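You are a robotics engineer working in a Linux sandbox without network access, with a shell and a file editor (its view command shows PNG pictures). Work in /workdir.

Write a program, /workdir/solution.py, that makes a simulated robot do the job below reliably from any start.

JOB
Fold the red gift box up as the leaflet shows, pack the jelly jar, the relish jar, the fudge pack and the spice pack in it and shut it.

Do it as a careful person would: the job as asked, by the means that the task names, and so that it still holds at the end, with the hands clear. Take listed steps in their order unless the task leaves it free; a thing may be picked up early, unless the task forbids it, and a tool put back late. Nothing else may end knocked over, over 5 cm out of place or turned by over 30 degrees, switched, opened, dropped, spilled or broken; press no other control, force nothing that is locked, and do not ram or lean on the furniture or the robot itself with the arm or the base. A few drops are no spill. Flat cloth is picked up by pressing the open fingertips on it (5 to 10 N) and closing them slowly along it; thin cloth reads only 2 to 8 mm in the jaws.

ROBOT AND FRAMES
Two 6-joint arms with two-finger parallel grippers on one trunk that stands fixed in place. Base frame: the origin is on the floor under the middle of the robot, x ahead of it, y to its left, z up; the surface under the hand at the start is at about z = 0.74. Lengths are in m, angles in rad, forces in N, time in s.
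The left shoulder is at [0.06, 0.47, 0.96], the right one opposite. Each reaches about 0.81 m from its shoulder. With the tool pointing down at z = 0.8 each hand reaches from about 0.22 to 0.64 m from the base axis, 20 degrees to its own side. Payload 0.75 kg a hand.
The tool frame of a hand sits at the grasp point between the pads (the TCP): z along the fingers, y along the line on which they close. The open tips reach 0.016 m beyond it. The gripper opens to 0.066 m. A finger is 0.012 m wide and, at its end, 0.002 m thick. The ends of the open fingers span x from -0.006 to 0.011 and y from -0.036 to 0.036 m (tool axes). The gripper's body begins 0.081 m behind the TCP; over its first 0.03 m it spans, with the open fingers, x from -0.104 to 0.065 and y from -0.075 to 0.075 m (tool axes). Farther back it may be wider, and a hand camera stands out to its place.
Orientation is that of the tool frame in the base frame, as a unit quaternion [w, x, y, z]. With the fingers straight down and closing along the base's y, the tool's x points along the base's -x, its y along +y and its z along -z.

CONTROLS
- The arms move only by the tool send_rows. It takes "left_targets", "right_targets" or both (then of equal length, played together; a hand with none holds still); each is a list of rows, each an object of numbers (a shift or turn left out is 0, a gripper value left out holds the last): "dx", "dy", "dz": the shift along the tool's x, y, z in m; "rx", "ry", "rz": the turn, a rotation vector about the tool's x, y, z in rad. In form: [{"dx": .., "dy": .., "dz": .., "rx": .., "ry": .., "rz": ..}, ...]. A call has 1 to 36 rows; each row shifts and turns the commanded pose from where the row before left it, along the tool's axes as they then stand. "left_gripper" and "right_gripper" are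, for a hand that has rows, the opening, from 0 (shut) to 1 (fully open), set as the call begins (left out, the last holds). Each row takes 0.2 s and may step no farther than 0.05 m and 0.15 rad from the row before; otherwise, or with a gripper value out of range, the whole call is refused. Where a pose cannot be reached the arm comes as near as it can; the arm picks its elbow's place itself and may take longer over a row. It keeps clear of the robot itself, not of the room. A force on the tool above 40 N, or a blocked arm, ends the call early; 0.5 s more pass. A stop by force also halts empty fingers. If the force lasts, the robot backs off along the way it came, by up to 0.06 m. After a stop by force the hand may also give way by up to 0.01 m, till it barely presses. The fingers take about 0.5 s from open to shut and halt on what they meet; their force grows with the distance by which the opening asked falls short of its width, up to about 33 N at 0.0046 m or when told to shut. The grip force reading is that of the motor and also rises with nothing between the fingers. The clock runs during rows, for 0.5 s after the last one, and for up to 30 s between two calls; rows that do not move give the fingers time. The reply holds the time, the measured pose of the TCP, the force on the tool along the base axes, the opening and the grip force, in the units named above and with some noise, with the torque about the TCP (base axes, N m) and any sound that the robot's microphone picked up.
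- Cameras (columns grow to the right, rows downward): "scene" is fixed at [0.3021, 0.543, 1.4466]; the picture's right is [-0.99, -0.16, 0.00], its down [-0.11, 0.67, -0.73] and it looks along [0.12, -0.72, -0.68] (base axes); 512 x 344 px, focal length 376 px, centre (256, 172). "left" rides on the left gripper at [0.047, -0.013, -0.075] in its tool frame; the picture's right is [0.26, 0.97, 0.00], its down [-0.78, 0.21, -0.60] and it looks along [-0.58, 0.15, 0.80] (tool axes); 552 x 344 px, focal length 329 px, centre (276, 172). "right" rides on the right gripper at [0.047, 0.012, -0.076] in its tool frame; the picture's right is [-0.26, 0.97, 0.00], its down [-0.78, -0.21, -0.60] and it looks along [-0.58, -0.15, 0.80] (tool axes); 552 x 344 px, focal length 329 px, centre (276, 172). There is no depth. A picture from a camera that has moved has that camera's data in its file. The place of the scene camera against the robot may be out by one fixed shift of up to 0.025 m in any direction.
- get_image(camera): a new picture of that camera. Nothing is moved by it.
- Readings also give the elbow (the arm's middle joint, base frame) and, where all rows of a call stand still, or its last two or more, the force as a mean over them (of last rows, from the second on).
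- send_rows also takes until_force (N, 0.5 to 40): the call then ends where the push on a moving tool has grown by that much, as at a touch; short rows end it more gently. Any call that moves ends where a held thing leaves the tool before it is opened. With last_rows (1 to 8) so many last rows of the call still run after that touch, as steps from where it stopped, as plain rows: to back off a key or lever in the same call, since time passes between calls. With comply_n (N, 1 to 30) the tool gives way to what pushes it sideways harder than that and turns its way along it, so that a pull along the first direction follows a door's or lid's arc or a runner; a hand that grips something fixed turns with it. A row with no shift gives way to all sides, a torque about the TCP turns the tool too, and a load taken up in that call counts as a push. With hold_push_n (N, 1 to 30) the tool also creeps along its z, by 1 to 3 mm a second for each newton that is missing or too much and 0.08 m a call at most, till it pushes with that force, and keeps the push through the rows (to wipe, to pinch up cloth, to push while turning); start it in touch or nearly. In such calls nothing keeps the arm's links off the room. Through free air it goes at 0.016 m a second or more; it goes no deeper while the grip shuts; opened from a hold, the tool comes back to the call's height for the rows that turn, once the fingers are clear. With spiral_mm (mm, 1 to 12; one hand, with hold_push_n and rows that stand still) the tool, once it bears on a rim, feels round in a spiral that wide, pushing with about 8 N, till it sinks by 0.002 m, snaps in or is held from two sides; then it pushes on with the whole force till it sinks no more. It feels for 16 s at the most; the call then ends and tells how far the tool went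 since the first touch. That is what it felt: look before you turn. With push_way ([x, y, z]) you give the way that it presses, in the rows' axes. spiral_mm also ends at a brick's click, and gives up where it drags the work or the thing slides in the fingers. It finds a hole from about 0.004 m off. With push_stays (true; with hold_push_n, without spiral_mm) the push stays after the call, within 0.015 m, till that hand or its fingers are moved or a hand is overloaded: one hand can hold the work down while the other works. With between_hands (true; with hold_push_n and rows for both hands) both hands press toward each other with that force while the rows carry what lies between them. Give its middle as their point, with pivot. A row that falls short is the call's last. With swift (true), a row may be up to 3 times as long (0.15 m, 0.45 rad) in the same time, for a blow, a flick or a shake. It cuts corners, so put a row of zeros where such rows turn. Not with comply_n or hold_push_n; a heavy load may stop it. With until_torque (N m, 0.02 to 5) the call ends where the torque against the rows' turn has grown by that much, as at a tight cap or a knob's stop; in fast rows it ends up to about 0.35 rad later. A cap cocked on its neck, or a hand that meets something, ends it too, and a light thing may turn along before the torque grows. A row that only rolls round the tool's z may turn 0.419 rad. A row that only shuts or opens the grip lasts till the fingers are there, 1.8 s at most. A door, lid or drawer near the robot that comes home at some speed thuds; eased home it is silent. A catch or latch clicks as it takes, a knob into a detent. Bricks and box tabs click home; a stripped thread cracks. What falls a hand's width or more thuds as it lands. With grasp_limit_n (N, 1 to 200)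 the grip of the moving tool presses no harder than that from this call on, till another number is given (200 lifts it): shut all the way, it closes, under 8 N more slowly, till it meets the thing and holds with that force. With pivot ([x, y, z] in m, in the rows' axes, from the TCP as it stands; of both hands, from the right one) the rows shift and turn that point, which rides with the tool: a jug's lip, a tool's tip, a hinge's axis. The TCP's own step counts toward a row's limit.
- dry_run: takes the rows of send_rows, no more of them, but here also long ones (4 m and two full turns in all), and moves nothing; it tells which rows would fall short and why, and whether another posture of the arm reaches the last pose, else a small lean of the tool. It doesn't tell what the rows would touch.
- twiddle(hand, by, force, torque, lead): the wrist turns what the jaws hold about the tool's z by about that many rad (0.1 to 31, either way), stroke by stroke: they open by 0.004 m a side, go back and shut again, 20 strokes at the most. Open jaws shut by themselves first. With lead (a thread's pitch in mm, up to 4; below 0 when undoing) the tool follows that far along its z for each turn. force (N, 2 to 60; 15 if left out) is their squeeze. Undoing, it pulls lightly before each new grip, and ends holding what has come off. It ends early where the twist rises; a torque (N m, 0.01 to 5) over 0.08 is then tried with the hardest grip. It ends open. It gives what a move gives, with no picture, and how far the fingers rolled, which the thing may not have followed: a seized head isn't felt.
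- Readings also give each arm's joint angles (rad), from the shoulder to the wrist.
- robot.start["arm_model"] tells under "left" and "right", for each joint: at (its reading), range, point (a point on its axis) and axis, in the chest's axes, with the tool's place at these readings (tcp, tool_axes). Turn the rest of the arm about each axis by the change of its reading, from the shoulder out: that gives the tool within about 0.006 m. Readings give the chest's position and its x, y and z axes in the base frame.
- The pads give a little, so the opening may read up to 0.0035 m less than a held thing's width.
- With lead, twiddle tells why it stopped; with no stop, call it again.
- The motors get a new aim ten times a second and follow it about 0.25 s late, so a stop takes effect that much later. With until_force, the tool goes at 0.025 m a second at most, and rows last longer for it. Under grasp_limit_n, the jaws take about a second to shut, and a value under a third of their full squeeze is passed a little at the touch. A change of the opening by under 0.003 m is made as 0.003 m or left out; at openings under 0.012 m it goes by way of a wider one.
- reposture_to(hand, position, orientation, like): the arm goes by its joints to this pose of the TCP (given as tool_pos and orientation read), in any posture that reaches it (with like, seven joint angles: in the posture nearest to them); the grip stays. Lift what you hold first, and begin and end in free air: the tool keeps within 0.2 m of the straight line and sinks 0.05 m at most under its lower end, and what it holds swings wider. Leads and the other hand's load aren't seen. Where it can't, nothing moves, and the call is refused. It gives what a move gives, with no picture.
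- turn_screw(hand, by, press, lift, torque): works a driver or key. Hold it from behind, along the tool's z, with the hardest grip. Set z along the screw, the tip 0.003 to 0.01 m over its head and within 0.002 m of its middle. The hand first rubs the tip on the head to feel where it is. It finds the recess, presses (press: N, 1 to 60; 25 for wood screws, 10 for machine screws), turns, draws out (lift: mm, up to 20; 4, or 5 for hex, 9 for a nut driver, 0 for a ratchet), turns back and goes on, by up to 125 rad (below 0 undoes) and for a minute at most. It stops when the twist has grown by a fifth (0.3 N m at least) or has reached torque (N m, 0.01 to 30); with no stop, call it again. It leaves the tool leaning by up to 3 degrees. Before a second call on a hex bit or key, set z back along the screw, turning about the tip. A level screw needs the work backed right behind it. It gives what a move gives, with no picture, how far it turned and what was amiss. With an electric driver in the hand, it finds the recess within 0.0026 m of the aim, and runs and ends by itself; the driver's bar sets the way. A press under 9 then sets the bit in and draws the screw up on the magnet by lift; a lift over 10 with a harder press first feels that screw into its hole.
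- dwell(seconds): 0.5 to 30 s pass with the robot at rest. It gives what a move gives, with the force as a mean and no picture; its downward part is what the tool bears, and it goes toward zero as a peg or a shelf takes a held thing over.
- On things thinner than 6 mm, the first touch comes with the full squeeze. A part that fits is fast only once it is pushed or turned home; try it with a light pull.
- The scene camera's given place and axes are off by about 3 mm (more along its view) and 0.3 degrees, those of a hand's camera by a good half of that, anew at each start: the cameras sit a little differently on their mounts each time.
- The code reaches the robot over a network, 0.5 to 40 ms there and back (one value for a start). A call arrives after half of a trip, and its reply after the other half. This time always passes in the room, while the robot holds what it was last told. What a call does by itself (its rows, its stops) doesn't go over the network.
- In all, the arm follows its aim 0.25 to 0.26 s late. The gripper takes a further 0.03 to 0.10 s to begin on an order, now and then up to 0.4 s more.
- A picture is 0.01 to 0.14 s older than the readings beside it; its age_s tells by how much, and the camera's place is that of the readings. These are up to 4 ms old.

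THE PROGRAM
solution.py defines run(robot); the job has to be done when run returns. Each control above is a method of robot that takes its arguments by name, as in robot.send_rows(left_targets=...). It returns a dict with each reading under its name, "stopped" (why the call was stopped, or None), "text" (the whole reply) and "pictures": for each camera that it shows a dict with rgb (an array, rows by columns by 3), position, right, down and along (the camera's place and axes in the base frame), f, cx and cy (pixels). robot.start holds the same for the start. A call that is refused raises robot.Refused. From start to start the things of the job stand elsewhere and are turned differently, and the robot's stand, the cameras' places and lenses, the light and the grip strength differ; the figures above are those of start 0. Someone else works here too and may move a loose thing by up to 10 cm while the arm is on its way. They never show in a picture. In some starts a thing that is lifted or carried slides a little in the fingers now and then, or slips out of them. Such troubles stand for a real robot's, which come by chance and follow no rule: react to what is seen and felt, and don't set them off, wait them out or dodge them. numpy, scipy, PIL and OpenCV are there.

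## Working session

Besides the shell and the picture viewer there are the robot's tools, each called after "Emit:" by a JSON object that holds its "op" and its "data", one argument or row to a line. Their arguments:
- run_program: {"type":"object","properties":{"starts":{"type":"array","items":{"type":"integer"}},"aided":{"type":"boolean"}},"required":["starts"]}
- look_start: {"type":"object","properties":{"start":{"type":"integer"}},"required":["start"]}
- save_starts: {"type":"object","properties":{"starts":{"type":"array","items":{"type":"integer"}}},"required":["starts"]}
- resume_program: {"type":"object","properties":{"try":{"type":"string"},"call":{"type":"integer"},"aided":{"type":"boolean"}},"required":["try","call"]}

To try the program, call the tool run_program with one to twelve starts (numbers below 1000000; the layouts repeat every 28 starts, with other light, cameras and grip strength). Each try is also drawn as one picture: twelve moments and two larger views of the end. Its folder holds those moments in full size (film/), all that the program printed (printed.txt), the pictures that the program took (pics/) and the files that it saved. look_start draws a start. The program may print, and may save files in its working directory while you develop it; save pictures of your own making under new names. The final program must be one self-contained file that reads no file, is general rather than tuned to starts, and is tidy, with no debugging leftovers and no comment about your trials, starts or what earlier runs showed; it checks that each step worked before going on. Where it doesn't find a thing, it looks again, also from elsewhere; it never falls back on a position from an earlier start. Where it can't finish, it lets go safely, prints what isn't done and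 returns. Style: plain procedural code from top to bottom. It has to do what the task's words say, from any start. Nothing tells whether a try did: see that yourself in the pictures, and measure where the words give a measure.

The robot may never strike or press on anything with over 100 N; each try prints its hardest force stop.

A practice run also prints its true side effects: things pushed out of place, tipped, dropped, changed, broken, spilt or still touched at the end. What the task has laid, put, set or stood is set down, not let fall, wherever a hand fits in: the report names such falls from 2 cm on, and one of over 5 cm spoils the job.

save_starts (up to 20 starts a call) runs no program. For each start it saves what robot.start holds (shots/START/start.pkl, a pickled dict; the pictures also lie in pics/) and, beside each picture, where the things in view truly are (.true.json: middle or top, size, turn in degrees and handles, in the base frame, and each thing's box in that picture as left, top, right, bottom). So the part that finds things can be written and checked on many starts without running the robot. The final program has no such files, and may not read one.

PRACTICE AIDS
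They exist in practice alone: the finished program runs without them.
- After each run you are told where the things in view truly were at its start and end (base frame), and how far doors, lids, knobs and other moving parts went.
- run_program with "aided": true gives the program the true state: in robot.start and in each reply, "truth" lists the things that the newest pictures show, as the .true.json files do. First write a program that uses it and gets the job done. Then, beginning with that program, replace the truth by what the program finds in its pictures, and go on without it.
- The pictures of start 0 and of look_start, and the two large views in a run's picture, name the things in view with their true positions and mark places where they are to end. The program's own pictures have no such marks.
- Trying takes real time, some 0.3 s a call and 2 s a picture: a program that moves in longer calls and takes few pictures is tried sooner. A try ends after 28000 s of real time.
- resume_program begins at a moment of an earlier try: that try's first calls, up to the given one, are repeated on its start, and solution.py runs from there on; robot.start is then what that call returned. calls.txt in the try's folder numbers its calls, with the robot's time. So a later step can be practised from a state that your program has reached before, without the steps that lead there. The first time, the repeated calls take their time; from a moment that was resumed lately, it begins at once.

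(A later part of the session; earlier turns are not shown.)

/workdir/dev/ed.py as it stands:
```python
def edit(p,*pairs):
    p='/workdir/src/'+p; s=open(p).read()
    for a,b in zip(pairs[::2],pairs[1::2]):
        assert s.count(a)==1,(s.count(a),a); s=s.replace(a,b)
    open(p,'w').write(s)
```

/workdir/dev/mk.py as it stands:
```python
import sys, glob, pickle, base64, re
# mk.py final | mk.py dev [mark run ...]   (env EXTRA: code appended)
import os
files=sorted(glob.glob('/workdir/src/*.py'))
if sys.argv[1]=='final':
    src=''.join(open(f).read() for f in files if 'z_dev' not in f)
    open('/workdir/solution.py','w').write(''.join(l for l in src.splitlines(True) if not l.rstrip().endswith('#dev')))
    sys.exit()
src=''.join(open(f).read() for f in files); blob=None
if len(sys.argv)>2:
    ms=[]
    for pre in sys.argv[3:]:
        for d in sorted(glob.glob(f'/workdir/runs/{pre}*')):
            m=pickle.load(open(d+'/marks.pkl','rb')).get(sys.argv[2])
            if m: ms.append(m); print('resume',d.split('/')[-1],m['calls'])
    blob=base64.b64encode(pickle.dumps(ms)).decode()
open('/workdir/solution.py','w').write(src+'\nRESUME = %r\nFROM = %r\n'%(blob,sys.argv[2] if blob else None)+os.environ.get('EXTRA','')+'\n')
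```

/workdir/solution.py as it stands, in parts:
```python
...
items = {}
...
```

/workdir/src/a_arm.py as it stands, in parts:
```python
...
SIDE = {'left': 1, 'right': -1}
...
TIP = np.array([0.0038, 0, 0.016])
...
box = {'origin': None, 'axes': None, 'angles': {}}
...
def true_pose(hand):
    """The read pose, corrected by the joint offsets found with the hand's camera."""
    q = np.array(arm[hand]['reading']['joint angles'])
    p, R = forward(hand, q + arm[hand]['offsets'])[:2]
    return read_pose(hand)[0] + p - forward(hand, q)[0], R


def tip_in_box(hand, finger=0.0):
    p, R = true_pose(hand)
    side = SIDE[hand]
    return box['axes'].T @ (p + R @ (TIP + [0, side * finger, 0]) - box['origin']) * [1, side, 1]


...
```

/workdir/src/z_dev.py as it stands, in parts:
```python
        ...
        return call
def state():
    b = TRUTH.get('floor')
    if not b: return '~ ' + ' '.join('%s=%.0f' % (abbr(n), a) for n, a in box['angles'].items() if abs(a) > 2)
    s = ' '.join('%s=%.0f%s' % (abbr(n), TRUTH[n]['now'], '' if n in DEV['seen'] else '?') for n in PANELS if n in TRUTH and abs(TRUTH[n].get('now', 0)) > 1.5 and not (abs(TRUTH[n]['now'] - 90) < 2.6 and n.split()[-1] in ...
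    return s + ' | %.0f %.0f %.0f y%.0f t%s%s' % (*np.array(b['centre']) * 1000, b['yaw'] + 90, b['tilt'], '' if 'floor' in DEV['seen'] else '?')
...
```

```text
truly, at the start (base frame, m): red gift box middle [0.273, 0.051, 0.741], turned -96.0 degrees; jelly jar middle [0.529, 0.206, 0.76], turned 178.0 degrees; red gift box inside top [0.277, 0.051, 0.743], turned -96.0 degrees; relish jar middle [0.546, -0.205, 0.76], turned 164.0 degrees; fudge pack middle [0.491, 0.297, 0.75], turned 91.0 degrees; spice pack middle [0.362, -0.266, 0.75], turned 132.0 degrees; red gift box right back ear middle [0.355, -0.082, 0.741], turned to 0.0 degrees (shut 90.0, open 0.0); red gift box right inner wall middle [0.252, -0.15, 0.741], turned to 0.0 degrees (shut 90.0, open 0.0); red gift box right outer wall middle [0.26, -0.079, 0.741], turned to 0.0 degrees (shut 90.0, open 0.0); red gift box right lid wing middle [0.453, -0.08, 0.741], turned to 0.0 degrees (shut 90.0, open 0.0); red gift box left back ear middle [0.381, 0.164, 0.741], turned to 0.0 degrees (shut 90.0, open 0.0); red gift box back wall middle [0.37, 0.041, 0.741], turned to -0.0 degrees (shut 90.0, open 0.0); red gift box left wall top middle [0.291, 0.217, 0.741], turned to 0.0 degrees (shut 90.0, open 0.0); red gift box left outer wall middle [0.287, 0.181, 0.741], turned to 0.0 degrees (shut 90.0, open 0.0); red gift box left inner wall middle [0.294, 0.252, 0.741], turned to 0.0 degrees (shut 90.0, open 0.0); red gift box left lid wing middle [0.476, 0.142, 0.741], turned to 0.0 degrees (shut 90.0, open 0.0)
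truly, at the end (base frame, m): red gift box middle [0.273, 0.051, 0.741], turned -96.0 degrees; jelly jar middle [0.529, 0.206, 0.76], turned 178.0 degrees; relish jar middle [0.546, -0.205, 0.76], turned 164.0 degrees; fudge pack middle [0.491, 0.297, 0.75], turned 91.0 degrees; spice pack middle [0.362, -0.266, 0.75], turned 132.0 degrees; red gift box left inner wall middle [0.294, 0.252, 0.741], turned to 0.0 degrees (shut 90.0, open 0.0); red gift box left wall top middle [0.291, 0.217, 0.741], turned to 0.0 degrees (shut 90.0, open 0.0); red gift box left back ear middle [0.381, 0.164, 0.741], turned to 0.0 degrees (shut 90.0, open 0.0); red gift box left outer wall middle [0.287, 0.181, 0.741], turned to 0.0 degrees (shut 90.0, open 0.0); red gift box left lid wing middle [0.476, 0.142, 0.741], turned to 0.0 degrees (shut 90.0, open 0.0); red gift box right inner wall middle [0.252, -0.15, 0.741], turned to 0.0 degrees (shut 90.0, open 0.0); red gift box left front ear middle [0.192, 0.184, 0.741], turned to -0.0 degrees (shut 90.0, open 0.0); red gift box right wall top middle [0.256, -0.115, 0.741], turned to 0.0 degrees (shut 90.0, open 0.0); red gift box right back ear middle [0.355, -0.082, 0.741], turned to 0.0 degrees (shut 90.0, open 0.0); red gift box right lid wing middle [0.453, -0.08, 0.741], turned to 0.0 degrees (shut 90.0, open 0.0); red gift box right outer wall middle [0.26, -0.079, 0.741], turned to 0.0 degrees (shut 90.0, open 0.0)
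truly, parts that move: red gift box right back ear turns from 90 (shut) to 0 (open) degrees: 0 at the start, 0 to 0 on the way, 0 at the end; red gift box right inner wall turns from 90 (shut) to 0 (open) degrees: 0 at the start, 0 to 0 on the way, 0 at the end; red gift box right outer wall turns from 90 (shut) to 0 (open) degrees: 0 at the start, 0 to 0 on the way, 0 at the end; red gift box right lid wing turns from 90 (shut) to 0 (open) degrees: 0 at the start, 0 to 0 on the way, 0 at the end; red gift box left back ear turns from 90 (shut) to 0 (open) degrees: 0 at the start, 0 to 0 on the way, 0 at the end; red gift box back wall turns from 90 (shut) to 0 (open) degrees: -0 at the start, -0 to -0 on the way, -0 at the end; red gift box left wall top turns from 90 (shut) to 0 (open) degrees: 0 at the start, 0 to 0 on the way, 0 at the end; red gift box left outer wall turns from 90 (shut) to 0 (open) degrees: 0 at the start, 0 to 0 on the way, 0 at the end
d)
                                      ~~~^^^^^^^^^^^^^^
  File "solution.py", line 509, in rim
    keep &= ((pixels > 3) & (pixels < np.array(mask.shape[::-1]) - 4)).all(1) & (sample(telling(view, placed), pixels) > 0.9)
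                                                                                        ~~~~~~~^^^^^^^^^^^^^^
TypeError: telling() takes 1 positional argument but 2 were given

start 23: the program ran to its end; ended at 21 s after 21 calls; force stops 0; side effects: none; picture: runs/068_start23/film.png
truly, at the start (base frame, m): red gift box middle [0.33, 0.036, 0.741], turned -117.0 degrees; jelly jar middle [0.441, 0.276, 0.76], turned 0.0 degrees; red gift box inside top [0.333, 0.034, 0.743], turned -117.0 degrees; relish jar middle [0.637, -0.193, 0.76], turned -137.0 degrees; fudge pack middle [0.582, 0.141, 0.75], turned 107.0 degrees; spice pack middle [0.555, -0.261, 0.75], turned -88.0 degrees; red gift box right back ear middle [0.358, -0.118, 0.741], turned to 0.0 degrees (shut 90.0, open 0.0); red gift box right lid wing middle [0.45, -0.151, 0.741], turned to 0.0 degrees (shut 90.0, open 0.0); red gift box left outer wall middle [0.39, 0.152, 0.741], turned to 0.0 degrees (shut 90.0, open 0.0); red gift box left front ear middle [0.302, 0.19, 0.741], turned to -0.0 degrees (shut 90.0, open 0.0); red gift box right outer wall middle [0.27, -0.08, 0.741], turned to 0.0 degrees (shut 90.0, open 0.0); red gift box back wall middle [0.416, -0.008, 0.741], turned to -0.0 degrees (shut 90.0, open 0.0); red gift box lid middle [0.5, -0.052, 0.741], turned to -0.0 degrees (shut 90.0, open 0.0); red gift box right wall top middle [0.253, -0.112, 0.741], turned to 0.0 degrees (shut 90.0, open 0.0); red gift box right inner wall middle [0.237, -0.144, 0.741], turned to 0.0 degrees (shut 90.0, open 0.0); red gift box left wall top middle [0.406, 0.184, 0.741], turned to 0.0 degrees (shut 90.0, open 0.0)
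truly, at the end (base frame, m): red gift box middle [0.33, 0.036, 0.741], turned -117.0 degrees; jelly jar middle [0.441, 0.276, 0.76], turned 0.0 degrees; red gift box inside top [0.333, 0.034, 0.743], turned -117.0 degrees; relish jar middle [0.637, -0.193, 0.76], turned -137.0 degrees; fudge pack middle [0.582, 0.141, 0.75], turned 107.0 degrees; spice pack middle [0.555, -0.261, 0.75], turned -88.0 degrees; red gift box left inner wall middle [0.423, 0.216, 0.741], turned to 0.0 degrees (shut 90.0, open 0.0); red gift box left wall top middle [0.406, 0.184, 0.741], turned to 0.0 degrees (shut 90.0, open 0.0); red gift box left front ear middle [0.302, 0.19, 0.741], turned to -0.0 degrees (shut 90.0, open 0.0); red gift box left outer wall middle [0.39, 0.152, 0.741], turned to 0.0 degrees (shut 90.0, open 0.0); red gift box right lid wing middle [0.45, -0.151, 0.741], turned to 0.0 degrees (shut 90.0, open 0.0); red gift box right back ear middle [0.358, -0.118, 0.741], turned to 0.0 degrees (shut 90.0, open 0.0); red gift box right inner wall middle [0.237, -0.144, 0.741], turned to 0.0 degrees (shut 90.0, open 0.0); red gift box right wall top middle [0.253, -0.112, 0.741], turned to 0.0 degrees (shut 90.0, open 0.0); red gift box left back ear middle [0.471, 0.102, 0.741], turned to 0.0 degrees (shut 90.0, open 0.0); red gift box right outer wall middle [0.27, -0.08, 0.741], turned to 0.0 degrees (shut 90.0, open 0.0)
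truly, parts that move: red gift box right back ear turns from 90 (shut) to 0 (open) degrees: 0 at the start, 0 to 0 on the way, 0 at the end; red gift box right lid wing turns from 90 (shut) to 0 (open) degrees: 0 at the start, 0 to 0 on the way, 0 at the end; red gift box left outer wall turns from 90 (shut) to 0 (open) degrees: 0 at the start, 0 to 0 on the way, 0 at the end; red gift box left front ear turns from 90 (shut) to 0 (open) degrees: -0 at the start, -0 to -0 on the way, -0 at the end; red gift box right outer wall turns from 90 (shut) to 0 (open) degrees: 0 at the start, 0 to 0 on the way, 0 at the end; red gift box back wall turns from 90 (shut) to 0 (open) degrees: -0 at the start, -0 to -0 on the way, -0 at the end; red gift box lid turns from 90 (shut) to 0 (open) degrees: -0 at the start, -0 to -0 on the way, -0 at the end; red gift box right wall top turns from 90 (shut) to 0 (open) degrees: 0 at the start, 0 to 0 on the way, 0 at the end
d)
                                      ~~~^^^^^^^^^^^^^^
  File "solution.py", line 509, in rim
    keep &= ((pixels > 3) & (pixels < np.array(mask.shape[::-1]) - 4)).all(1) & (sample(telling(view, placed), pixels) > 0.9)
                                                                                        ~~~~~~~^^^^^^^^^^^^^^
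TypeError: telling() takes 1 positional argument but 2 were given

start 25: the program ran to its end; ended at 20 s after 21 calls; force stops 0; side effects: none; picture: runs/068_start25/film.png
truly, at the start (base frame, m): red gift box middle [0.295, -0.053, 0.741], turned -72.0 degrees; jelly jar middle [0.435, 0.18, 0.76], turned 146.0 degrees; red gift box inside top [0.299, -0.051, 0.743], turned -72.0 degrees; relish jar middle [0.605, -0.196, 0.76], turned -109.0 degrees; fudge pack middle [0.538, 0.192, 0.75], turned 53.0 degrees; spice pack middle [0.369, -0.338, 0.75], turned -150.0 degrees; red gift box left back ear middle [0.347, 0.094, 0.741], turned to 0.0 degrees (shut 90.0, open 0.0); red gift box left outer wall middle [0.254, 0.072, 0.741], turned to 0.0 degrees (shut 90.0, open 0.0); red gift box left lid wing middle [0.443, 0.113, 0.741], turned to 0.0 degrees (shut 90.0, open 0.0); red gift box left wall top middle [0.243, 0.106, 0.741], turned to 0.0 degrees (shut 90.0, open 0.0); red gift box left inner wall middle [0.232, 0.14, 0.741], turned to 0.0 degrees (shut 90.0, open 0.0); red gift box back wall middle [0.387, -0.023, 0.741], turned to -0.0 degrees (shut 90.0, open 0.0); red gift box lid middle [0.477, 0.007, 0.741], turned to -0.0 degrees (shut 90.0, open 0.0); red gift box right outer wall middle [0.335, -0.177, 0.741], turned to 0.0 degrees (shut 90.0, open 0.0); red gift box right wall top middle [0.346, -0.211, 0.741], turned to 0.0 degrees (shut 90.0, open 0.0); red gift box left front ear middle [0.166, 0.035, 0.741], turned to -0.0 degrees (shut 90.0, open 0.0)
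truly, at the end (base frame, m): red gift box middle [0.295, -0.053, 0.741], turned -72.0 degrees; jelly jar middle [0.435, 0.18, 0.76], turned 146.0 degrees; red gift box inside top [0.299, -0.051, 0.743], turned -72.0 degrees; relish jar middle [0.605, -0.196, 0.76], turned -109.0 degrees; fudge pack middle [0.538, 0.192, 0.75], turned 53.0 degrees; spice pack middle [0.369, -0.338, 0.75], turned -150.0 degrees; red gift box right inner wall middle [0.357, -0.245, 0.741], turned to 0.0 degrees (shut 90.0, open 0.0); red gift box right wall top middle [0.346, -0.211, 0.741], turned to 0.0 degrees (shut 90.0, open 0.0); red gift box right outer wall middle [0.335, -0.177, 0.741], turned to 0.0 degrees (shut 90.0, open 0.0); red gift box right front ear middle [0.242, -0.2, 0.741], turned to -0.0 degrees (shut 90.0, open 0.0); red gift box right back ear middle [0.424, -0.141, 0.741], turned to 0.0 degrees (shut 90.0, open 0.0); red gift box left lid wing middle [0.443, 0.113, 0.741], turned to 0.0 degrees (shut 90.0, open 0.0); red gift box left back ear middle [0.347, 0.094, 0.741], turned to 0.0 degrees (shut 90.0, open 0.0); red gift box left inner wall middle [0.232, 0.14, 0.741], turned to 0.0 degrees (shut 90.0, open 0.0); red gift box left wall top middle [0.243, 0.106, 0.741], turned to 0.0 degrees (shut 90.0, open 0.0); red gift box right lid wing middle [0.512, -0.099, 0.741], turned to 0.0 degrees (shut 90.0, open 0.0)
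truly, parts that move: red gift box left back ear turns from 90 (shut) to 0 (open) degrees: 0 at the start, 0 to 0 on the way, 0 at the end; red gift box left outer wall turns from 90 (shut) to 0 (open) degrees: 0 at the start, 0 to 0 on the way, 0 at the end; red gift box left lid wing turns from 90 (shut) to 0 (open) degrees: 0 at the start, 0 to 0 on the way, 0 at the end; red gift box left wall top turns from 90 (shut) to 0 (open) degrees: 0 at the start, 0 to 0 on the way, 0 at the end; red gift box left inner wall turns from 90 (shut) to 0 (open) degrees: 0 at the start, 0 to 0 on the way, 0 at the end; red gift box back wall turns from 90 (shut) to 0 (open) degrees: -0 at the start, -0 to -0 on the way, -0 at the end; red gift box lid turns from 90 (shut) to 0 (open) degrees: -0 at the start, -0 to -0 on the way, -0 at the end; red gift box right outer wall turns from 90 (shut) to 0 (open) degrees: 0 at the start, 0 to 0 on the way, 0 at the end
d)
                                      ~~~^^^^^^^^^^^^^^
  File "solution.py", line 509, in rim
    keep &= ((pixels > 3) & (pixels < np.array(mask.shape[::-1]) - 4)).all(1) & (sample(telling(view, placed), pixels) > 0.9)
                                                                                        ~~~~~~~^^^^^^^^^^^^^^
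TypeError: telling() takes 1 positional argument but 2 were given

start 38: the program ran to its end; ended at 21 s after 21 calls; force stops 0; side effects: none; picture: runs/068_start38/film.png
truly, at the start (base frame, m): red gift box middle [0.3, 0.078, 0.741], turned -114.0 degrees; jelly jar middle [0.439, 0.339, 0.76], turned 57.0 degrees; red gift box inside top [0.303, 0.077, 0.743], turned -114.0 degrees; relish jar middle [0.636, -0.104, 0.76], turned -114.0 degrees; fudge pack middle [0.498, 0.232, 0.75], turned -2.0 degrees; spice pack middle [0.384, -0.214, 0.75], turned -153.0 degrees; red gift box right outer wall middle [0.246, -0.041, 0.741], turned to 0.0 degrees (shut 90.0, open 0.0); red gift box right wall top middle [0.231, -0.074, 0.741], turned to 0.0 degrees (shut 90.0, open 0.0); red gift box right back ear middle [0.336, -0.073, 0.741], turned to 0.0 degrees (shut 90.0, open 0.0); red gift box left outer wall middle [0.353, 0.198, 0.741], turned to 0.0 degrees (shut 90.0, open 0.0); red gift box right inner wall middle [0.217, -0.106, 0.741], turned to 0.0 degrees (shut 90.0, open 0.0); red gift box left front ear middle [0.264, 0.23, 0.741], turned to -0.0 degrees (shut 90.0, open 0.0); red gift box left wall top middle [0.368, 0.231, 0.741], turned to 0.0 degrees (shut 90.0, open 0.0); red gift box front wall middle [0.212, 0.118, 0.741], turned to 0.0 degrees (shut 90.0, open 0.0); red gift box left inner wall middle [0.383, 0.263, 0.741], turned to 0.0 degrees (shut 90.0, open 0.0); red gift box right front ear middle [0.162, 0.005, 0.741], turned to -0.0 degrees (shut 90.0, open 0.0)
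truly, at the end (base frame, m): red gift box middle [0.3, 0.078, 0.741], turned -114.0 degrees; jelly jar middle [0.439, 0.339, 0.76], turned 57.0 degrees; red gift box inside top [0.303, 0.077, 0.743], turned -114.0 degrees; relish jar middle [0.636, -0.104, 0.76], turned -114.0 degrees; fudge pack middle [0.498, 0.232, 0.75], turned -2.0 degrees; spice pack middle [0.384, -0.214, 0.75], turned -153.0 degrees; red gift box left inner wall middle [0.383, 0.263, 0.741], turned to 0.0 degrees (shut 90.0, open 0.0); red gift box left wall top middle [0.368, 0.231, 0.741], turned to 0.0 degrees (shut 90.0, open 0.0); red gift box left outer wall middle [0.353, 0.198, 0.741], turned to 0.0 degrees (shut 90.0, open 0.0); red gift box left front ear middle [0.264, 0.23, 0.741], turned to -0.0 degrees (shut 90.0, open 0.0); red gift box left back ear middle [0.437, 0.152, 0.741], turned to 0.0 degrees (shut 90.0, open 0.0); red gift box right lid wing middle [0.43, -0.102, 0.741], turned to 0.0 degrees (shut 90.0, open 0.0); red gift box right back ear middle [0.336, -0.073, 0.741], turned to 0.0 degrees (shut 90.0, open 0.0); red gift box front wall middle [0.212, 0.118, 0.741], turned to 0.0 degrees (shut 90.0, open 0.0); red gift box right inner wall middle [0.217, -0.106, 0.741], turned to 0.0 degrees (shut 90.0, open 0.0); red gift box left lid wing middle [0.521, 0.101, 0.741], turned to 0.0 degrees (shut 90.0, open 0.0)
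truly, parts that move: red gift box right outer wall turns from 90 (shut) to 0 (open) degrees: 0 at the start, 0 to 0 on the way, 0 at the end; red gift box right wall top turns from 90 (shut) to 0 (open) degrees: 0 at the start, 0 to 0 on the way, 0 at the end; red gift box right back ear turns from 90 (shut) to 0 (open) degrees: 0 at the start, 0 to 0 on the way, 0 at the end; red gift box left outer wall turns from 90 (shut) to 0 (open) degrees: 0 at the start, 0 to 0 on the way, 0 at the end; red gift box right inner wall turns from 90 (shut) to 0 (open) degrees: 0 at the start, 0 to 0 on the way, 0 at the end; red gift box left front ear turns from 90 (shut) to 0 (open) degrees: -0 at the start, -0 to -0 on the way, -0 at the end; red gift box left wall top turns from 90 (shut) to 0 (open) degrees: 0 at the start, 0 to 0 on the way, 0 at the end; red gift box front wall turns from 90 (shut) to 0 (open) degrees: 0 at the start, 0 to 0 on the way, 0 at the end
d)
                                      ~~~^^^^^^^^^^^^^^
  File "solution.py", line 509, in rim
    keep &= ((pixels > 3) & (pixels < np.array(mask.shape[::-1]) - 4)).all(1) & (sample(telling(view, placed), pixels) > 0.9)
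                                                                                        ~~~~~~~^^^^^^^^^^^^^^
TypeError: telling() takes 1 positional argument but 2 were given

start 40: the program ran to its end; ended at 21 s after 21 calls; force stops 0; side effects: none; picture: runs/068_start40/film.png
truly, at the start (base frame, m): red gift box middle [0.328, 0.074, 0.741], turned -103.0 degrees; jelly jar middle [0.483, 0.253, 0.76], turned -33.0 degrees; red gift box inside top [0.332, 0.074, 0.743], turned -103.0 degrees; relish jar middle [0.471, -0.144, 0.76], turned 17.0 degrees; fudge pack middle [0.503, 0.336, 0.75], turned 127.0 degrees; spice pack middle [0.592, -0.14, 0.75], turned -69.0 degrees; red gift box right back ear middle [0.394, -0.067, 0.741], turned to 0.0 degrees (shut 90.0, open 0.0); red gift box right outer wall middle [0.299, -0.053, 0.741], turned to 0.0 degrees (shut 90.0, open 0.0); red gift box right wall top middle [0.291, -0.088, 0.741], turned to 0.0 degrees (shut 90.0, open 0.0); red gift box left inner wall middle [0.373, 0.272, 0.741], turned to 0.0 degrees (shut 90.0, open 0.0); red gift box left wall top middle [0.365, 0.237, 0.741], turned to 0.0 degrees (shut 90.0, open 0.0); red gift box left back ear middle [0.449, 0.174, 0.741], turned to 0.0 degrees (shut 90.0, open 0.0); red gift box right inner wall middle [0.283, -0.123, 0.741], turned to 0.0 degrees (shut 90.0, open 0.0); red gift box left outer wall middle [0.357, 0.202, 0.741], turned to 0.0 degrees (shut 90.0, open 0.0); red gift box back wall middle [0.422, 0.053, 0.741], turned to -0.0 degrees (shut 90.0, open 0.0); red gift box right front ear middle [0.208, -0.025, 0.741], turned to -0.0 degrees (shut 90.0, open 0.0)
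truly, at the end (base frame, m): red gift box middle [0.328, 0.074, 0.741], turned -103.0 degrees; jelly jar middle [0.483, 0.253, 0.76], turned -33.0 degrees; red gift box inside top [0.332, 0.074, 0.743], turned -103.0 degrees; relish jar middle [0.471, -0.144, 0.76], turned 17.0 degrees; fudge pack middle [0.503, 0.336, 0.75], turned 127.0 degrees; spice pack middle [0.592, -0.14, 0.75], turned -69.0 degrees; red gift box left inner wall middle [0.373, 0.272, 0.741], turned to 0.0 degrees (shut 90.0, open 0.0); red gift box left wall top middle [0.365, 0.237, 0.741], turned to 0.0 degrees (shut 90.0, open 0.0); red gift box left outer wall middle [0.357, 0.202, 0.741], turned to 0.0 degrees (shut 90.0, open 0.0); red gift box left front ear middle [0.263, 0.216, 0.741], turned to -0.0 degrees (shut 90.0, open 0.0); red gift box left back ear middle [0.449, 0.174, 0.741], turned to 0.0 degrees (shut 90.0, open 0.0); red gift box right inner wall middle [0.283, -0.123, 0.741], turned to 0.0 degrees (shut 90.0, open 0.0); red gift box right wall top middle [0.291, -0.088, 0.741], turned to 0.0 degrees (shut 90.0, open 0.0); red gift box left lid wing middle [0.541, 0.14, 0.741], turned to 0.0 degrees (shut 90.0, open 0.0); red gift box right back ear middle [0.394, -0.067, 0.741], turned to 0.0 degrees (shut 90.0, open 0.0); red gift box front wall middle [0.234, 0.096, 0.741], turned to 0.0 degrees (shut 90.0, open 0.0)
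truly, parts that move: red gift box right back ear turns from 90 (shut) to 0 (open) degrees: 0 at the start, 0 to 0 on the way, 0 at the end; red gift box right outer wall turns from 90 (shut) to 0 (open) degrees: 0 at the start, 0 to 0 on the way, 0 at the end; red gift box right wall top turns from 90 (shut) to 0 (open) degrees: 0 at the start, 0 to 0 on the way, 0 at the end; red gift box left inner wall turns from 90 (shut) to 0 (open) degrees: 0 at the start, 0 to 0 on the way, 0 at the end; red gift box left wall top turns from 90 (shut) to 0 (open) degrees: 0 at the start, 0 to 0 on the way, 0 at the end; red gift box left back ear turns from 90 (shut) to 0 (open) degrees: 0 at the start, 0 to 0 on the way, 0 at the end; red gift box right inner wall turns from 90 (shut) to 0 (open) degrees: 0 at the start, 0 to 0 on the way, 0 at the end; red gift box left outer wall turns from 90 (shut) to 0 (open) degrees: 0 at the start, 0 to 0 on the way, 0 at the end
d)
                                      ~~~^^^^^^^^^^^^^^
  File "solution.py", line 509, in rim
    keep &= ((pixels > 3) & (pixels < np.array(mask.shape[::-1]) - 4)).all(1) & (sample(telling(view, placed), pixels) > 0.9)
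                                                                                        ~~~~~~~^^^^^^^^^^^^^^
TypeError: telling() takes 1 positional argument but 2 were given

start 47: the program ran to its end; ended at 20 s after 21 calls; force stops 0; side effects: none; picture: runs/068_start47/film.png
truly, at the start (base frame, m): red gift box middle [0.293, 0.061, 0.741], turned -76.0 degrees; jelly jar middle [0.446, 0.372, 0.76], turned -81.0 degrees; red gift box inside top [0.297, 0.062, 0.743], turned -76.0 degrees; relish jar middle [0.583, -0.141, 0.76], turned -24.0 degrees; fudge pack middle [0.62, 0.227, 0.75], turned 90.0 degrees; spice pack middle [0.577, -0.223, 0.75], turned 177.0 degrees; red gift box right outer wall middle [0.325, -0.066, 0.741], turned to 0.0 degrees (shut 90.0, open 0.0); red gift box right wall top middle [0.333, -0.101, 0.741], turned to 0.0 degrees (shut 90.0, open 0.0); red gift box right inner wall middle [0.342, -0.135, 0.741], turned to 0.0 degrees (shut 90.0, open 0.0); red gift box right back ear middle [0.415, -0.036, 0.741], turned to 0.0 degrees (shut 90.0, open 0.0); red gift box right front ear middle [0.231, -0.082, 0.741], turned to -0.0 degrees (shut 90.0, open 0.0); red gift box left back ear middle [0.356, 0.204, 0.741], turned to 0.0 degrees (shut 90.0, open 0.0); red gift box back wall middle [0.387, 0.084, 0.741], turned to -0.0 degrees (shut 90.0, open 0.0); red gift box right lid wing middle [0.507, -0.001, 0.741], turned to 0.0 degrees (shut 90.0, open 0.0); red gift box left wall top middle [0.253, 0.223, 0.741], turned to 0.0 degrees (shut 90.0, open 0.0); red gift box left outer wall middle [0.261, 0.188, 0.741], turned to 0.0 degrees (shut 90.0, open 0.0)
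truly, at the end (base frame, m): red gift box middle [0.293, 0.061, 0.741], turned -76.0 degrees; jelly jar middle [0.446, 0.372, 0.76], turned -81.0 degrees; red gift box inside top [0.297, 0.062, 0.743], turned -76.0 degrees; fudge pack middle [0.62, 0.227, 0.75], turned 90.0 degrees; spice pack middle [0.577, -0.223, 0.75], turned 177.0 degrees; red gift box left back ear middle [0.356, 0.204, 0.741], turned to 0.0 degrees (shut 90.0, open 0.0); red gift box left lid wing middle [0.453, 0.215, 0.741], turned to 0.0 degrees (shut 90.0, open 0.0); red gift box left inner wall middle [0.244, 0.257, 0.741], turned to 0.0 degrees (shut 90.0, open 0.0); red gift box left wall top middle [0.253, 0.223, 0.741], turned to 0.0 degrees (shut 90.0, open 0.0); red gift box left outer wall middle [0.261, 0.188, 0.741], turned to 0.0 degrees (shut 90.0, open 0.0); red gift box right inner wall middle [0.342, -0.135, 0.741], turned to 0.0 degrees (shut 90.0, open 0.0); red gift box right wall top middle [0.333, -0.101, 0.741], turned to 0.0 degrees (shut 90.0, open 0.0); red gift box back wall middle [0.387, 0.084, 0.741], turned to -0.0 degrees (shut 90.0, open 0.0); red gift box lid middle [0.479, 0.107, 0.741], turned to -0.0 degrees (shut 90.0, open 0.0); red gift box right outer wall middle [0.325, -0.066, 0.741], turned to 0.0 degrees (shut 90.0, open 0.0); red gift box left front ear middle [0.171, 0.158, 0.741], turned to -0.0 degrees (shut 90.0, open 0.0)
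truly, parts that move: red gift box right outer wall turns from 90 (shut) to 0 (open) degrees: 0 at the start, 0 to 0 on the way, 0 at the end; red gift box right wall top turns from 90 (shut) to 0 (open) degrees: 0 at the start, 0 to 0 on the way, 0 at the end; red gift box right inner wall turns from 90 (shut) to 0 (open) degrees: 0 at the start, 0 to 0 on the way, 0 at the end; red gift box right back ear turns from 90 (shut) to 0 (open) degrees: 0 at the start, 0 to 0 on the way, 0 at the end; red gift box right front ear turns from 90 (shut) to 0 (open) degrees: -0 at the start, -0 to -0 on the way, -0 at the end; red gift box left back ear turns from 90 (shut) to 0 (open) degrees: 0 at the start, 0 to 0 on the way, 0 at the end; red gift box back wall turns from 90 (shut) to 0 (open) degrees: -0 at the start, -0 to -0 on the way, -0 at the end; red gift box right lid wing turns from 90 (shut) to 0 (open) degrees: 0 at the start, 0 to 0 on the way, 0 at the end
d)
                                      ~~~^^^^^^^^^^^^^^
  File "solution.py", line 509, in rim
    keep &= ((pixels > 3) & (pixels < np.array(mask.shape[::-1]) - 4)).all(1) & (sample(telling(view, placed), pixels) > 0.9)
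                                                                                        ~~~~~~~^^^^^^^^^^^^^^
TypeError: telling() takes 1 positional argument but 2 were given

start 52: the program ran to its end; ended at 21 s after 21 calls; force stops 0; side effects: none; picture: runs/068_start52/film.png
truly, at the start (base frame, m): red gift box middle [0.293, 0.028, 0.741], turned -96.0 degrees; jelly jar middle [0.492, 0.311, 0.76], turned 5.0 degrees; red gift box inside top [0.297, 0.028, 0.743], turned -96.0 degrees; relish jar middle [0.299, -0.237, 0.76], turned -107.0 degrees; fudge pack middle [0.54, 0.2, 0.75], turned 149.0 degrees; spice pack middle [0.655, -0.14, 0.75], turned -61.0 degrees; red gift box left outer wall middle [0.305, 0.158, 0.741], turned to 0.0 degrees (shut 90.0, open 0.0); red gift box left wall top middle [0.309, 0.194, 0.741], turned to 0.0 degrees (shut 90.0, open 0.0); red gift box left back ear middle [0.399, 0.142, 0.741], turned to 0.0 degrees (shut 90.0, open 0.0); red gift box left inner wall middle [0.312, 0.229, 0.741], turned to 0.0 degrees (shut 90.0, open 0.0); red gift box left front ear middle [0.21, 0.16, 0.741], turned to -0.0 degrees (shut 90.0, open 0.0); red gift box back wall middle [0.389, 0.019, 0.741], turned to -0.0 degrees (shut 90.0, open 0.0); red gift box front wall middle [0.197, 0.037, 0.741], turned to 0.0 degrees (shut 90.0, open 0.0); red gift box right outer wall middle [0.28, -0.102, 0.741], turned to 0.0 degrees (shut 90.0, open 0.0); red gift box right wall top middle [0.276, -0.138, 0.741], turned to 0.0 degrees (shut 90.0, open 0.0); red gift box left lid wing middle [0.495, 0.12, 0.741], turned to 0.0 degrees (shut 90.0, open 0.0)
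truly, at the end (base frame, m): red gift box middle [0.293, 0.028, 0.741], turned -96.0 degrees; jelly jar middle [0.492, 0.311, 0.76], turned 5.0 degrees; red gift box inside top [0.297, 0.028, 0.743], turned -96.0 degrees; fudge pack middle [0.54, 0.2, 0.75], turned 149.0 degrees; spice pack middle [0.655, -0.14, 0.75], turned -61.0 degrees; red gift box left inner wall middle [0.312, 0.229, 0.741], turned to 0.0 degrees (shut 90.0, open 0.0); red gift box left wall top middle [0.309, 0.194, 0.741], turned to 0.0 degrees (shut 90.0, open 0.0); red gift box left outer wall middle [0.305, 0.158, 0.741], turned to 0.0 degrees (shut 90.0, open 0.0); red gift box left back ear middle [0.399, 0.142, 0.741], turned to 0.0 degrees (shut 90.0, open 0.0); red gift box right back ear middle [0.375, -0.104, 0.741], turned to 0.0 degrees (shut 90.0, open 0.0); red gift box left front ear middle [0.21, 0.16, 0.741], turned to -0.0 degrees (shut 90.0, open 0.0); red gift box left lid wing middle [0.495, 0.12, 0.741], turned to 0.0 degrees (shut 90.0, open 0.0); red gift box right outer wall middle [0.28, -0.102, 0.741], turned to 0.0 degrees (shut 90.0, open 0.0); red gift box right lid wing middle [0.474, -0.101, 0.741], turned to 0.0 degrees (shut 90.0, open 0.0); red gift box back wall middle [0.389, 0.019, 0.741], turned to -0.0 degrees (shut 90.0, open 0.0); red gift box lid middle [0.483, 0.01, 0.741], turned to -0.0 degrees (shut 90.0, open 0.0)
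truly, parts that move: red gift box left outer wall turns from 90 (shut) to 0 (open) degrees: 0 at the start, 0 to 0 on the way, 0 at the end; red gift box left wall top turns from 90 (shut) to 0 (open) degrees: 0 at the start, 0 to 0 on the way, 0 at the end; red gift box left back ear turns from 90 (shut) to 0 (open) degrees: 0 at the start, 0 to 0 on the way, 0 at the end; red gift box left inner wall turns from 90 (shut) to 0 (open) degrees: 0 at the start, 0 to 0 on the way, 0 at the end; red gift box left front ear turns from 90 (shut) to 0 (open) degrees: -0 at the start, -0 to -0 on the way, -0 at the end; red gift box back wall turns from 90 (shut) to 0 (open) degrees: -0 at the start, -0 to -0 on the way, -0 at the end; red gift box front wall turns from 90 (shut) to 0 (open) degrees: 0 at the start, 0 to 0 on the way, 0 at the end; red gift box right outer wall turns from 90 (shut) to 0 (open) degrees: 0 at the start, 0 to 0 on the way, 0 at the end
d)
                                      ~~~^^^^^^^^^^^^^^
  File "solution.py", line 509, in rim
    keep &= ((pixels > 3) & (pixels < np.array(mask.shape[::-1]) - 4)).all(1) & (sample(telling(view, placed), pixels) > 0.9)
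                                                                                        ~~~~~~~^^^^^^^^^^^^^^
TypeError: telling() takes 1 positional argument but 2 were given
```

```bash
cd /workdir; grep -n "telling" src/*.py | cut -c1-170; cat > dev/chk.py <<'E'
import ast, sys, collections, builtins
src=open('/workdir/solution.py').read(); src=src.split('# ================= development wrapper')[0]
src=''.join(l for l in src.splitlines(True) if not l.rstrip().endswith('#dev'))
t=ast.parse(src); names=collections.Counter(); funcs={}
for n in t.body:
    if isinstance(n,(ast.FunctionDef,ast.ClassDef)): names[n.name]+=1; funcs[n.name]=n
    elif isinstance(n,ast.Assign):
        for x in n.targets:
            for y in ast.walk(x):
                if isinstance(y,ast.Name) and isinstance(y.ctx,ast.Store): names[y.id]+=1
    elif isinstance(n,(ast.Import,ast.ImportFrom)):
        for a in n.names: names[a.asname or a.name]+=1
print('dups',[n for n,c in names.items() if c>1])
used=collections.Counter(n.id for n in ast.walk(t) if isinstance(n,ast.Name) and isinstance(n.ctx,ast.Load))
print('unused',[n for n in names if not used[n] and n!='run'])
for f in funcs.values():
    if not isinstance(f,ast.FunctionDef): continue
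    local={n.id for n in ast.walk(f) if isinstance(n,ast.Name) and isinstance(n.ctx,ast.Store)}|{a.arg for n in ast.walk(f) if isinstance(n,ast.arguments) for a in n.args+n.kwonlyargs+[x for x in (n.vararg,n.kwarg) if x]}|{n.name for n in ast.walk(f) if isinstance(n,(ast.FunctionDef,ast.ExceptHandler)) and n is not f}
    loads={n.id for n in ast.walk(f) if isinstance(n,ast.Name) and isinstance(n.ctx,ast.Load)}
    for n in loads-local-set(names)-set(dir(builtins)): print('undefined',f.name,n)
    for n in local-loads-{'_',None}: print('unused local',f.name,n)
    for c in ast.walk(f):
        if isinstance(c,ast.Call) and isinstance(c.func,ast.Name):
            if c.func.id in local and c.func.id in funcs and not any(isinstance(n,ast.FunctionDef) and n.name==c.func.id for n in ast.walk(f)): print('shadowed call',f.name,c.func.id)
            g=funcs.get(c.func.id)
            if isinstance(g,ast.FunctionDef) and c.func.id not in local and not any(isinstance(a,ast.Starred) for a in c.args):
                n=len(c.args)+sum(k.arg in [a.arg for a in g.args.args] for k in c.keywords)
                if n<len(g.args.args)-len(g.args.defaults) or (len(c.args)>len(g.args.args) and not g.args.vararg): print('arity',f.name,c.func.id,c.lineno)
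E
python3 dev/chk.py
```

```text
src/b_see.py:193:def telling(view, placed):
src/b_see.py:220:    keep &= ((pixels > 3) & (pixels < np.array(mask.shape[::-1]) - 4)).all(1) & (sample(telling(view, placed), pixels) > 0.9)
src/c_find.py:62:def telling(view):
src/c_find.py:69:    maps, seen = {}, shown(view, telling(view) | close, points)
src/c_find.py:110:    weights = sum(trust(view, points) * shown(view, telling(view), points) for view in views)
dups ['telling']
unused ['tip_in_box']
arity rim telling 509
```

```bash
cd /workdir; cat src/c_find.py
```

```text
# ---------------------------------------------------------------- finding the jars and packs

SIZES = {'jelly jar': (0.043, 0.043, 0.04), 'relish jar': (0.043, 0.043, 0.04),
         'fudge pack': (0.06, 0.036, 0.02), 'spice pack': (0.055, 0.036, 0.02)}
items = {}
table = {}


def thing(name, place, yaw, tipped=False):
    """A jar or pack with the middle of its foot at a place; a jar that is tipped lies on its side, along its y axis."""
    return dict(place=place, yaw=yaw, tipped=tipped, round='jar' in name and not tipped, size=np.array(SIZES[name])[[0, 1 + tipped, 2 - tipped]])


def outside(item, points):
    """How far points lie outside a thing's footprint; below zero inside it."""
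    if item['round']:
        return np.linalg.norm((points - item['place'])[..., :2], axis=-1) - item['size'][0] / 2
    return (np.abs((points - item['place']) @ yawed(item['yaw']))[..., :2] - item['size'][:2] / 2).max(-1)


def cylinder(radius, *heights):
    return np.array([[radius * cos(a), radius * sin(a), z] for a in range(0, 360, 15) for z in heights])


JAR = {'body': cylinder(0.0215, -0.02, 0.01), 'lid': cylinder(0.0205, 0.01, 0.02), 'label': cylinder(0.0165, 0.02)}
CUBE = np.array([[x, y, z] for x in (-0.5, 0.5) for y in (-0.5, 0.5) for z in (-0.5, 0.5)])


def part_colours(view, name):
    """How well each pixel's colour fits each part of a thing, and the thing as a whole. White may be glare, or the leaflet."""
    if name not in view:
        tint, blue, pale = view['tint'], view['blue'], view['tint'] > PALE
        if name == 'spice pack':
            parts = dict.fromkeys(('body', 'edge', 'whole'), (tint > 2 * PALE) & (view['red'] < -0.095))
        elif name == 'fudge pack':
            cream = pale & (tint < 0.45) & (blue < 0.27)
            parts = dict(body=np.maximum(cream, pale / 2), edge=cream, whole=np.maximum(cream, pale / 2))
        else:
            gold, filling = (tint - blue / 2 > 0.12) & (blue < 0.05), (tint < -0.25) & (blue > 0.42) | (blue < -0.75)
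            parts = dict(body=np.maximum(filling | (tint < -0.15) & (view['light'] < 0.5), pale / 2), lid=gold, label=pale & (blue > 0.12), edge=gold | filling,
                         whole=np.maximum(gold | filling | pale & (blue < 0.33), pale / 2))
        view[name] = {part: np.float32(fit) for part, fit in parts.items()}
    return view[name]


def part_shapes(name, yaw, tipped, eye, cell):
    """How a thing's parts, and the strip outside its edge, cover the level of its top as seen from an eye, given from that top."""
    R, half = yawed(yaw) @ turn([tipped * np.pi / 2, 0, 0]), round(0.06 / cell)
    parts = list(JAR.items()) if 'jar' in name else [('body', CUBE * SIZES[name])]
    drawn = np.zeros((2 * half + 1,) * 2, np.uint8)
    for number, (_, corners) in list(enumerate(parts, 1))[::1 if R[:, 2] @ eye > 0.01 else -1]:
        rays = corners @ R.T - [0, 0, SIZES[name][2 - tipped] / 2] - eye
        cells = (eye - rays * eye[2] / rays[:, 2:])[:, 1::-1] / cell + half
        cv2.fillConvexPoly(drawn, cv2.convexHull(np.int32(np.round(8 * cells))), number, shift=3)
    beyond, within = (cv2.distanceTransform(np.uint8(mask), cv2.DIST_L2, 3) * cell for mask in (drawn == 0, drawn > 0))
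    shapes = {part: (drawn == number) * np.minimum(within / 0.004, 1) for number, (part, _) in enumerate(parts, 1)}
    return dict(shapes, edge=np.minimum(beyond / 0.006, 1) * (beyond < 0.012))


def telling(view):
    """The pixels in which no wall of the box can be hiding a thing."""
    return (view['red'] < 0.2) | (box['angles']['back'] < 45)


def level_colours(view, name, points, cell, close):
    """For each part: at which of some level points the view agrees with it, and which it shows at all."""
    maps, seen = {}, shown(view, telling(view) | close, points)
    for part, fit in part_colours(view, name).items():
        hit = cv2.morphologyEx(shown(view, fit, points), cv2.MORPH_CLOSE, disc(1 if part == 'lid' else int(0.008 / cell) | 1))
        maps[part] = np.maximum(seen - hit, 0) if part == 'edge' else hit, np.maximum(seen, hit)
    return maps


def trust(view, points):
    return (view['place'][2] - points[..., 2]) ** 2 / np.linalg.norm(points - view['place'], axis=-1) ** 3


def match(views, name, around, span, tipped):
    """(score, thing) for the yaw, and the place within a span of a point, at which the views look most like the thing."""
    close = len(views) == 1
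    cell, top = 0.001 if close else 0.002, around + [0, 0, SIZES[name][2 - tipped]]
    places = grid(around, span, cell)
    maps = [(view, level_colours(view, name, grid(top, span + 0.06, cell), cell, close)) for view in views]
    maps = [(view, colours) for view, colours in maps if colours['body'][1].mean() > 0.05]
    allowed = np.all([outside(item, places) > 0.008 for other, item in items.items() if other != name], 0)
    yaws = range(0, 180, 3 if close else 9) if 'pack' in name else range(0, 360, 8 if close else 20) if tipped else [0]
    found = [(0, None)]
    for yaw in yaws if maps else ():
        hits, seen, areas = defaultdict(float), defaultdict(float), defaultdict(float)
        for view, colours in maps:
            for part, shape in part_shapes(name, yaw, tipped, view['place'] - top, cell).items():
                weighted = np.float32(shape * cell ** 2 * (1 if close else trust(view, top)))
                hits[part] += cv2.matchTemplate(colours[part][0], weighted, cv2.TM_CCORR)
                seen[part] += cv2.matchTemplate(colours[part][1], weighted, cv2.TM_CCORR)
                areas[part] += shape.sum() * cell ** 2 / len(maps) + 1e-9
        shares = [0.02 + np.maximum(hits[part], 0) / np.maximum(seen[part], area * (0.4 if close else 1.3)) for part, area in areas.items()]
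        weights = [min(area / 0.0012, 1) if part == 'body' else dict(lid=0.5, label=0).get(part, 1) if tipped else 1 for part, area in areas.items()]
        scores = allowed * (1 - 0.05 * tipped) * np.exp(np.average(np.log(shares), 0, weights))
        found.append((scores.max(), thing(name, places.reshape(-1, 3)[scores.argmax()], yaw, tipped)))
        found[-1][1]['parts'] = ' '.join('%s%.2f' % (p[:2], s.ravel()[scores.argmax()]) for p, s in zip(areas, shares))  #dev
    return max(found, key=lambda pair: pair[0])


def likely_places(views, name, around, span):
    """The places within a span of a point where the views best agree on a patch of the thing's colours and size."""
    points = grid(around + [0, 0, 0.7 * SIZES[name][2]], span + 0.03, 0.003)
    votes = sum(trust(view, points) * shown(view, part_colours(view, name)['whole'], points) for view in views)
    weights = sum(trust(view, points) * shown(view, telling(view), points) for view in views)
    share = np.float32(np.minimum(votes / np.maximum(weights, 0.6), 1))
    patch = cv2.GaussianBlur(share, (0, 0), 3) - cv2.GaussianBlur(share, (0, 0), 9)
    peaks = (patch == cv2.dilate(patch, disc(11))) & (patch > 0.06) & (np.abs(points - [0.49, 0, 0])[..., :2] < [0.25, 0.47]).all(-1)
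    return [np.array([*point[:2], TABLE]) for point in points[peaks][np.argsort(-patch[peaks])[:16]]]


def best_match(name, found):
    """The thing of the best of some matches; None if that is not good enough."""
    DEV['found'] = found; DEV['score'] = max([0] + [f[0] for f in found])  #dev
    return max([(0.6 if 'jar' in name else 0.82, None)] + found, key=lambda pair: pair[0])[1]


def stances(name):
    return (False, True) if 'jar' in name else (False,)


def locate(views, name, around, span):
    """Finds a thing on the table, within a span of a point; None if the views don't show it."""
    return best_match(name, [match(views, name, place, 0.018, tipped) for place in likely_places(views, name, around, span) for tipped in stances(name)])


def yellowness(views, place):
    """How yellow the side of a jar is in the view that shows it best: the relish is yellow, the jelly dark red."""
    side, most = place + [0, 0, 0.006] + 0.021 * np.array([yawed(a)[0] for a in range(0, 360, 10)]), 0
    for view in views:
        most = max(most, np.percentile(shown(view, -view['blue'], side), 90))
    return most


def find_items(views):
    """Finds the four things on the table. True if the views show them all."""
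    items.clear()
    for name in reversed(SIZES):
        found = locate(views, name, np.array([0.48, 0, TABLE]), 0.55)
        if not found:
            return False
        items[name] = found
    items['jelly jar'], items['relish jar'] = sorted((items['jelly jar'], items['relish jar']), key=lambda jar: yellowness(views, jar['place']))
    return True


def map_table(views):
    """Finds how far the table reaches to each side, and the foot of the leaflet at its back."""
    points = grid(np.array([0.5, 0, TABLE]), 0.6, 0.005)
    x, y = points[:, 0, 0], points[0, :, 1]
    bare, seen, steps, pairs = 0, 1e-6, 0, 1e-6
    for view in views:
        clear = shown(view, np.ones_like(view['red']), points) > 0.99
        bare, seen = bare + shown(view, view['tint'] < PALE, points), seen + clear
        if view['camera'] in HANDS:
            colour = np.log(cv2.blur(sample(view['rgb'], project(view, points)), (1, 9)) + 5)
            usable = cv2.erode(np.uint8(clear & (shown(view, view['red'], points) < 0.15)), np.ones((9, 5)))
            steps, pairs = steps + np.abs(np.roll(colour, 2, 1) - np.roll(colour, -2, 1)).max(2) * usable, pairs + usable
    near = np.min([outside(item, points) for item in items.values()], 0)
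    known = (pairs > 0.5) & (near > 0.015) & (points[..., 0] > 0.3) & (points[..., 0] < 0.72)
    edge = np.array([np.percentile(column[rows], 35) if rows.sum() > 8 else 1 for column, rows in zip((steps / pairs).T, known.T)])
    DEV['edge'] = y, edge  #dev
    for hand, side in SIDE.items():
        used = max([0.235] + [side * item['place'][1] for item in items.values()])
        table[hand] = used, min([0.5] + list(side * y[(side * y > used + 0.025) & (edge > 0.15)]))
    taken = (bare < 0.25 * seen) & (seen > 0.5) & (near > 0.015) & (points[..., 0] > 0.55) & (y > -table['right'][1]) & (y < table['left'][1])
    taken = cv2.morphologyEx(np.uint8(taken), cv2.MORPH_OPEN, np.ones((2, 3)))
    feet = np.array([[x[column.argmax()], across, TABLE] for column, across in zip(taken.T, y) if column.any()] + [[1.1, 0, TABLE]])
    table['leaflet'] = np.vstack([feet + [0.25 * height, 0, height] for height in np.arange(0, 0.25, 0.015)])


# ---------------------------------------------------------------- looking

SURVEY = [(0.33, 0.19, 1.00, -20, 0, 10), (0.27, 0.26, 0.96, -25, 30, 10), (0.41, 0.20, 0.91, 10, 35, -10), (0.36, 0.12, 0.88, 30, 15, 10),
          (0.47, 0.13, 0.90, 15, 0, 135), (0.29, 0.22, 0.94, 25, -10, 130), (0.37, 0.30, 0.97, 15, -5, 5)]
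LOOKOUTS = [(0.30, 0.27, 0.92, 5, 5, 45), (0.33, 0.30, 1.00, 5, 10, 25), (0.40, 0.32, 0.97, 20, -5, 5), (0.29, 0.30, 0.98, -20, 10, 30)]
SEARCH = [(0.39, 0.35, 1.03, -15, 0, 30), (0.40, 0.33, 1.01, -10, -20, 25), (0.27, 0.36, 1.03, -10, 10, 50), *LOOKOUTS]


def lookout(hand, x, w, z, *angles):
    return np.array([x, SIDE[hand] * w, z]), lean(hand, *angles)


def rest_pose(hand):
    return lookout(hand, *LOOKOUTS[0])


def views_from(robot, places, hands=HANDS):
    views = []
    for place in places:
        travel(robot, {hand: lookout(hand, *place) for hand in hands}, dict.fromkeys(hands, FULL_GAP), 0.14)
        views += [take_view(robot, hand) for hand in hands]
    return views


def survey(robot):
    """Finds the blank and, with it as a target, where the hands and the cameras truly are; then all the rest."""
    views = views_from(robot, SURVEY)
    for more in (LOOKOUTS, None):
        box.update(origin=np.array([0.3, 0, TABLE]), axes=np.eye(3), angles=dict.fromkeys(CREASES, 0))
        rough_box(views[:4], range(-60, 61, 2))
        fit_arms(views[:4], (40, 40, 25, 12))
        if fit_arms(views, (40, 25, 12, 8, 5, 4, 3)) > 0.55:
            break
        if not more:
            raise Stuck('the flat box is not to be found')
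        views = views_from(robot, SURVEY[:2] + more + SURVEY[2:])
    for hand in HANDS:
        anchor(hand)
        arm[hand]['goal'] = true_pose(hand)
    scene, blank = take_view(robot, 'scene'), dict(box)
    scene_error[:] = fit_box([scene], slack=(1e-5, 1e-5), camera_slack=(0.015, 0.005))[1]
    box.update(blank)
    for places in (SEARCH[:4], SEARCH[4:]):
        views += views_from(robot, places) + [take_view(robot, 'scene')]
        if find_items(views + [scene]):
            map_table(views + [scene])
            return
    raise Stuck('not all four things are to be found')


def measure(views, doubtful):
    """Fits the box to the views, the doubtful creases at any angle. Gives the share of its rim that fits."""
    share = fit_box(views)[0]
    for name in doubtful:
        rough_crease(views, name)
    return fit_box(views, doubtful)[0] if doubtful else share


def look(robot, hands, *doubtful):
    """Follows the box with the scene camera and those of the given hands. Gives the creases' angles."""
    measure([take_view(robot, camera) for camera in ('scene', *hands)], doubtful)
    return box['angles']


def find_box(robot, *doubtful):
    """Finds the box, wherever it has got to, with both hands out of the way. Gives the creases' angles."""
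    expected = dict(box, angles=dict(box['angles']))
    for place in LOOKOUTS:
        views = views_from(robot, [place]) + [take_view(robot, 'scene')]
        for afresh in (False, True):
            box.update(expected, angles=dict(expected['angles']))
            if afresh:
                rough_box(views, range(-42, 43, 3))
            if measure([dict(view) for view in views], doubtful) > 0.55:
                return box['angles']
    raise Stuck('the box is not to be found in the shape that it should have')
```

```bash
cd /workdir; sed -i 's/telling(view)/unhidden(view)/g' src/c_find.py; python3 - <<'E'
exec(open('/workdir/dev/ed.py').read())
f='''def tip_in_box(hand, finger=0.0):
    p, R = true_pose(hand)
    side = SIDE[hand]
    return box['axes'].T @ (p + R @ (TIP + [0, side * finger, 0]) - box['origin']) * [1, side, 1]
'''
edit('a_arm.py', f+'\n\n', '')
edit('z_dev.py', "def state():\n", f+"def state():\n")
E
echo "os.system('python3 /workdir/dev/chk.py')" >> dev/mk.py; python3 dev/mk.py dev; cat dev/rep.py | head -30
```

```text
dups []
unused []
"""Replays logged pictures through the vision code."""
import sys,glob,pickle,copy,time,numpy as np,cv2
from PIL import Image
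exec(''.join(open(f).read() for f in sorted(glob.glob('/workdir/src/*.py'))))
np.set_printoptions(precision=2,suppress=True,linewidth=200)
out=print
class Rep:
    def __init__(s,run):
        s.d=sorted(glob.glob('/workdir/runs/'+run))[-1]; s.n=int(s.d.split('start')[-1]); s.L=pickle.load(open(s.d+'/log.pkl','rb'))
        s.start=pickle.load(open(s.d+'/start.pkl','rb')); s.i=0; TRUTH.clear()
    def get_image(s,camera=None):
        l=s.L[s.i]; s.i+=1; assert camera==l['cam'],(camera,l['cam'])
        for h in HANDS:
            arm[h]['reading']=copy.deepcopy(l['arm'][h]['reading'])
        TRUTH.update(l['truth']); DEV['seen']=l['seen']
        return {'pictures':{camera:dict(l['pic'],rgb=cv2.imdecode(l['pic']['rgb'],1))}}
    def view(s,i): s.i=i; return take_view(s,s.L[i]['cam'])
    def index(s,call): return [l['n'] for l in s.L].index(call)
    def at(s,call,count=1):
        """the mind before the count pictures that end with this call, and those views"""
        i=s.index(call); recall(s.L[i-count+1]); return [s.view(k) for k in range(i-count+1,i+1)]
    def survey(s):
        global travel,anchor,map_table
        travel=lambda *a,**k:True; anchor=lambda h:None; m=map_table
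        def keep(v): s.views=v; m(v)
        map_table=keep; set_up(s); scene_error[:]=0; wood.clear(); s.i=0; note(s.start)
        try: survey(s)
        finally: map_table=m
        return s.views
def overlay(view,placed=None):
```

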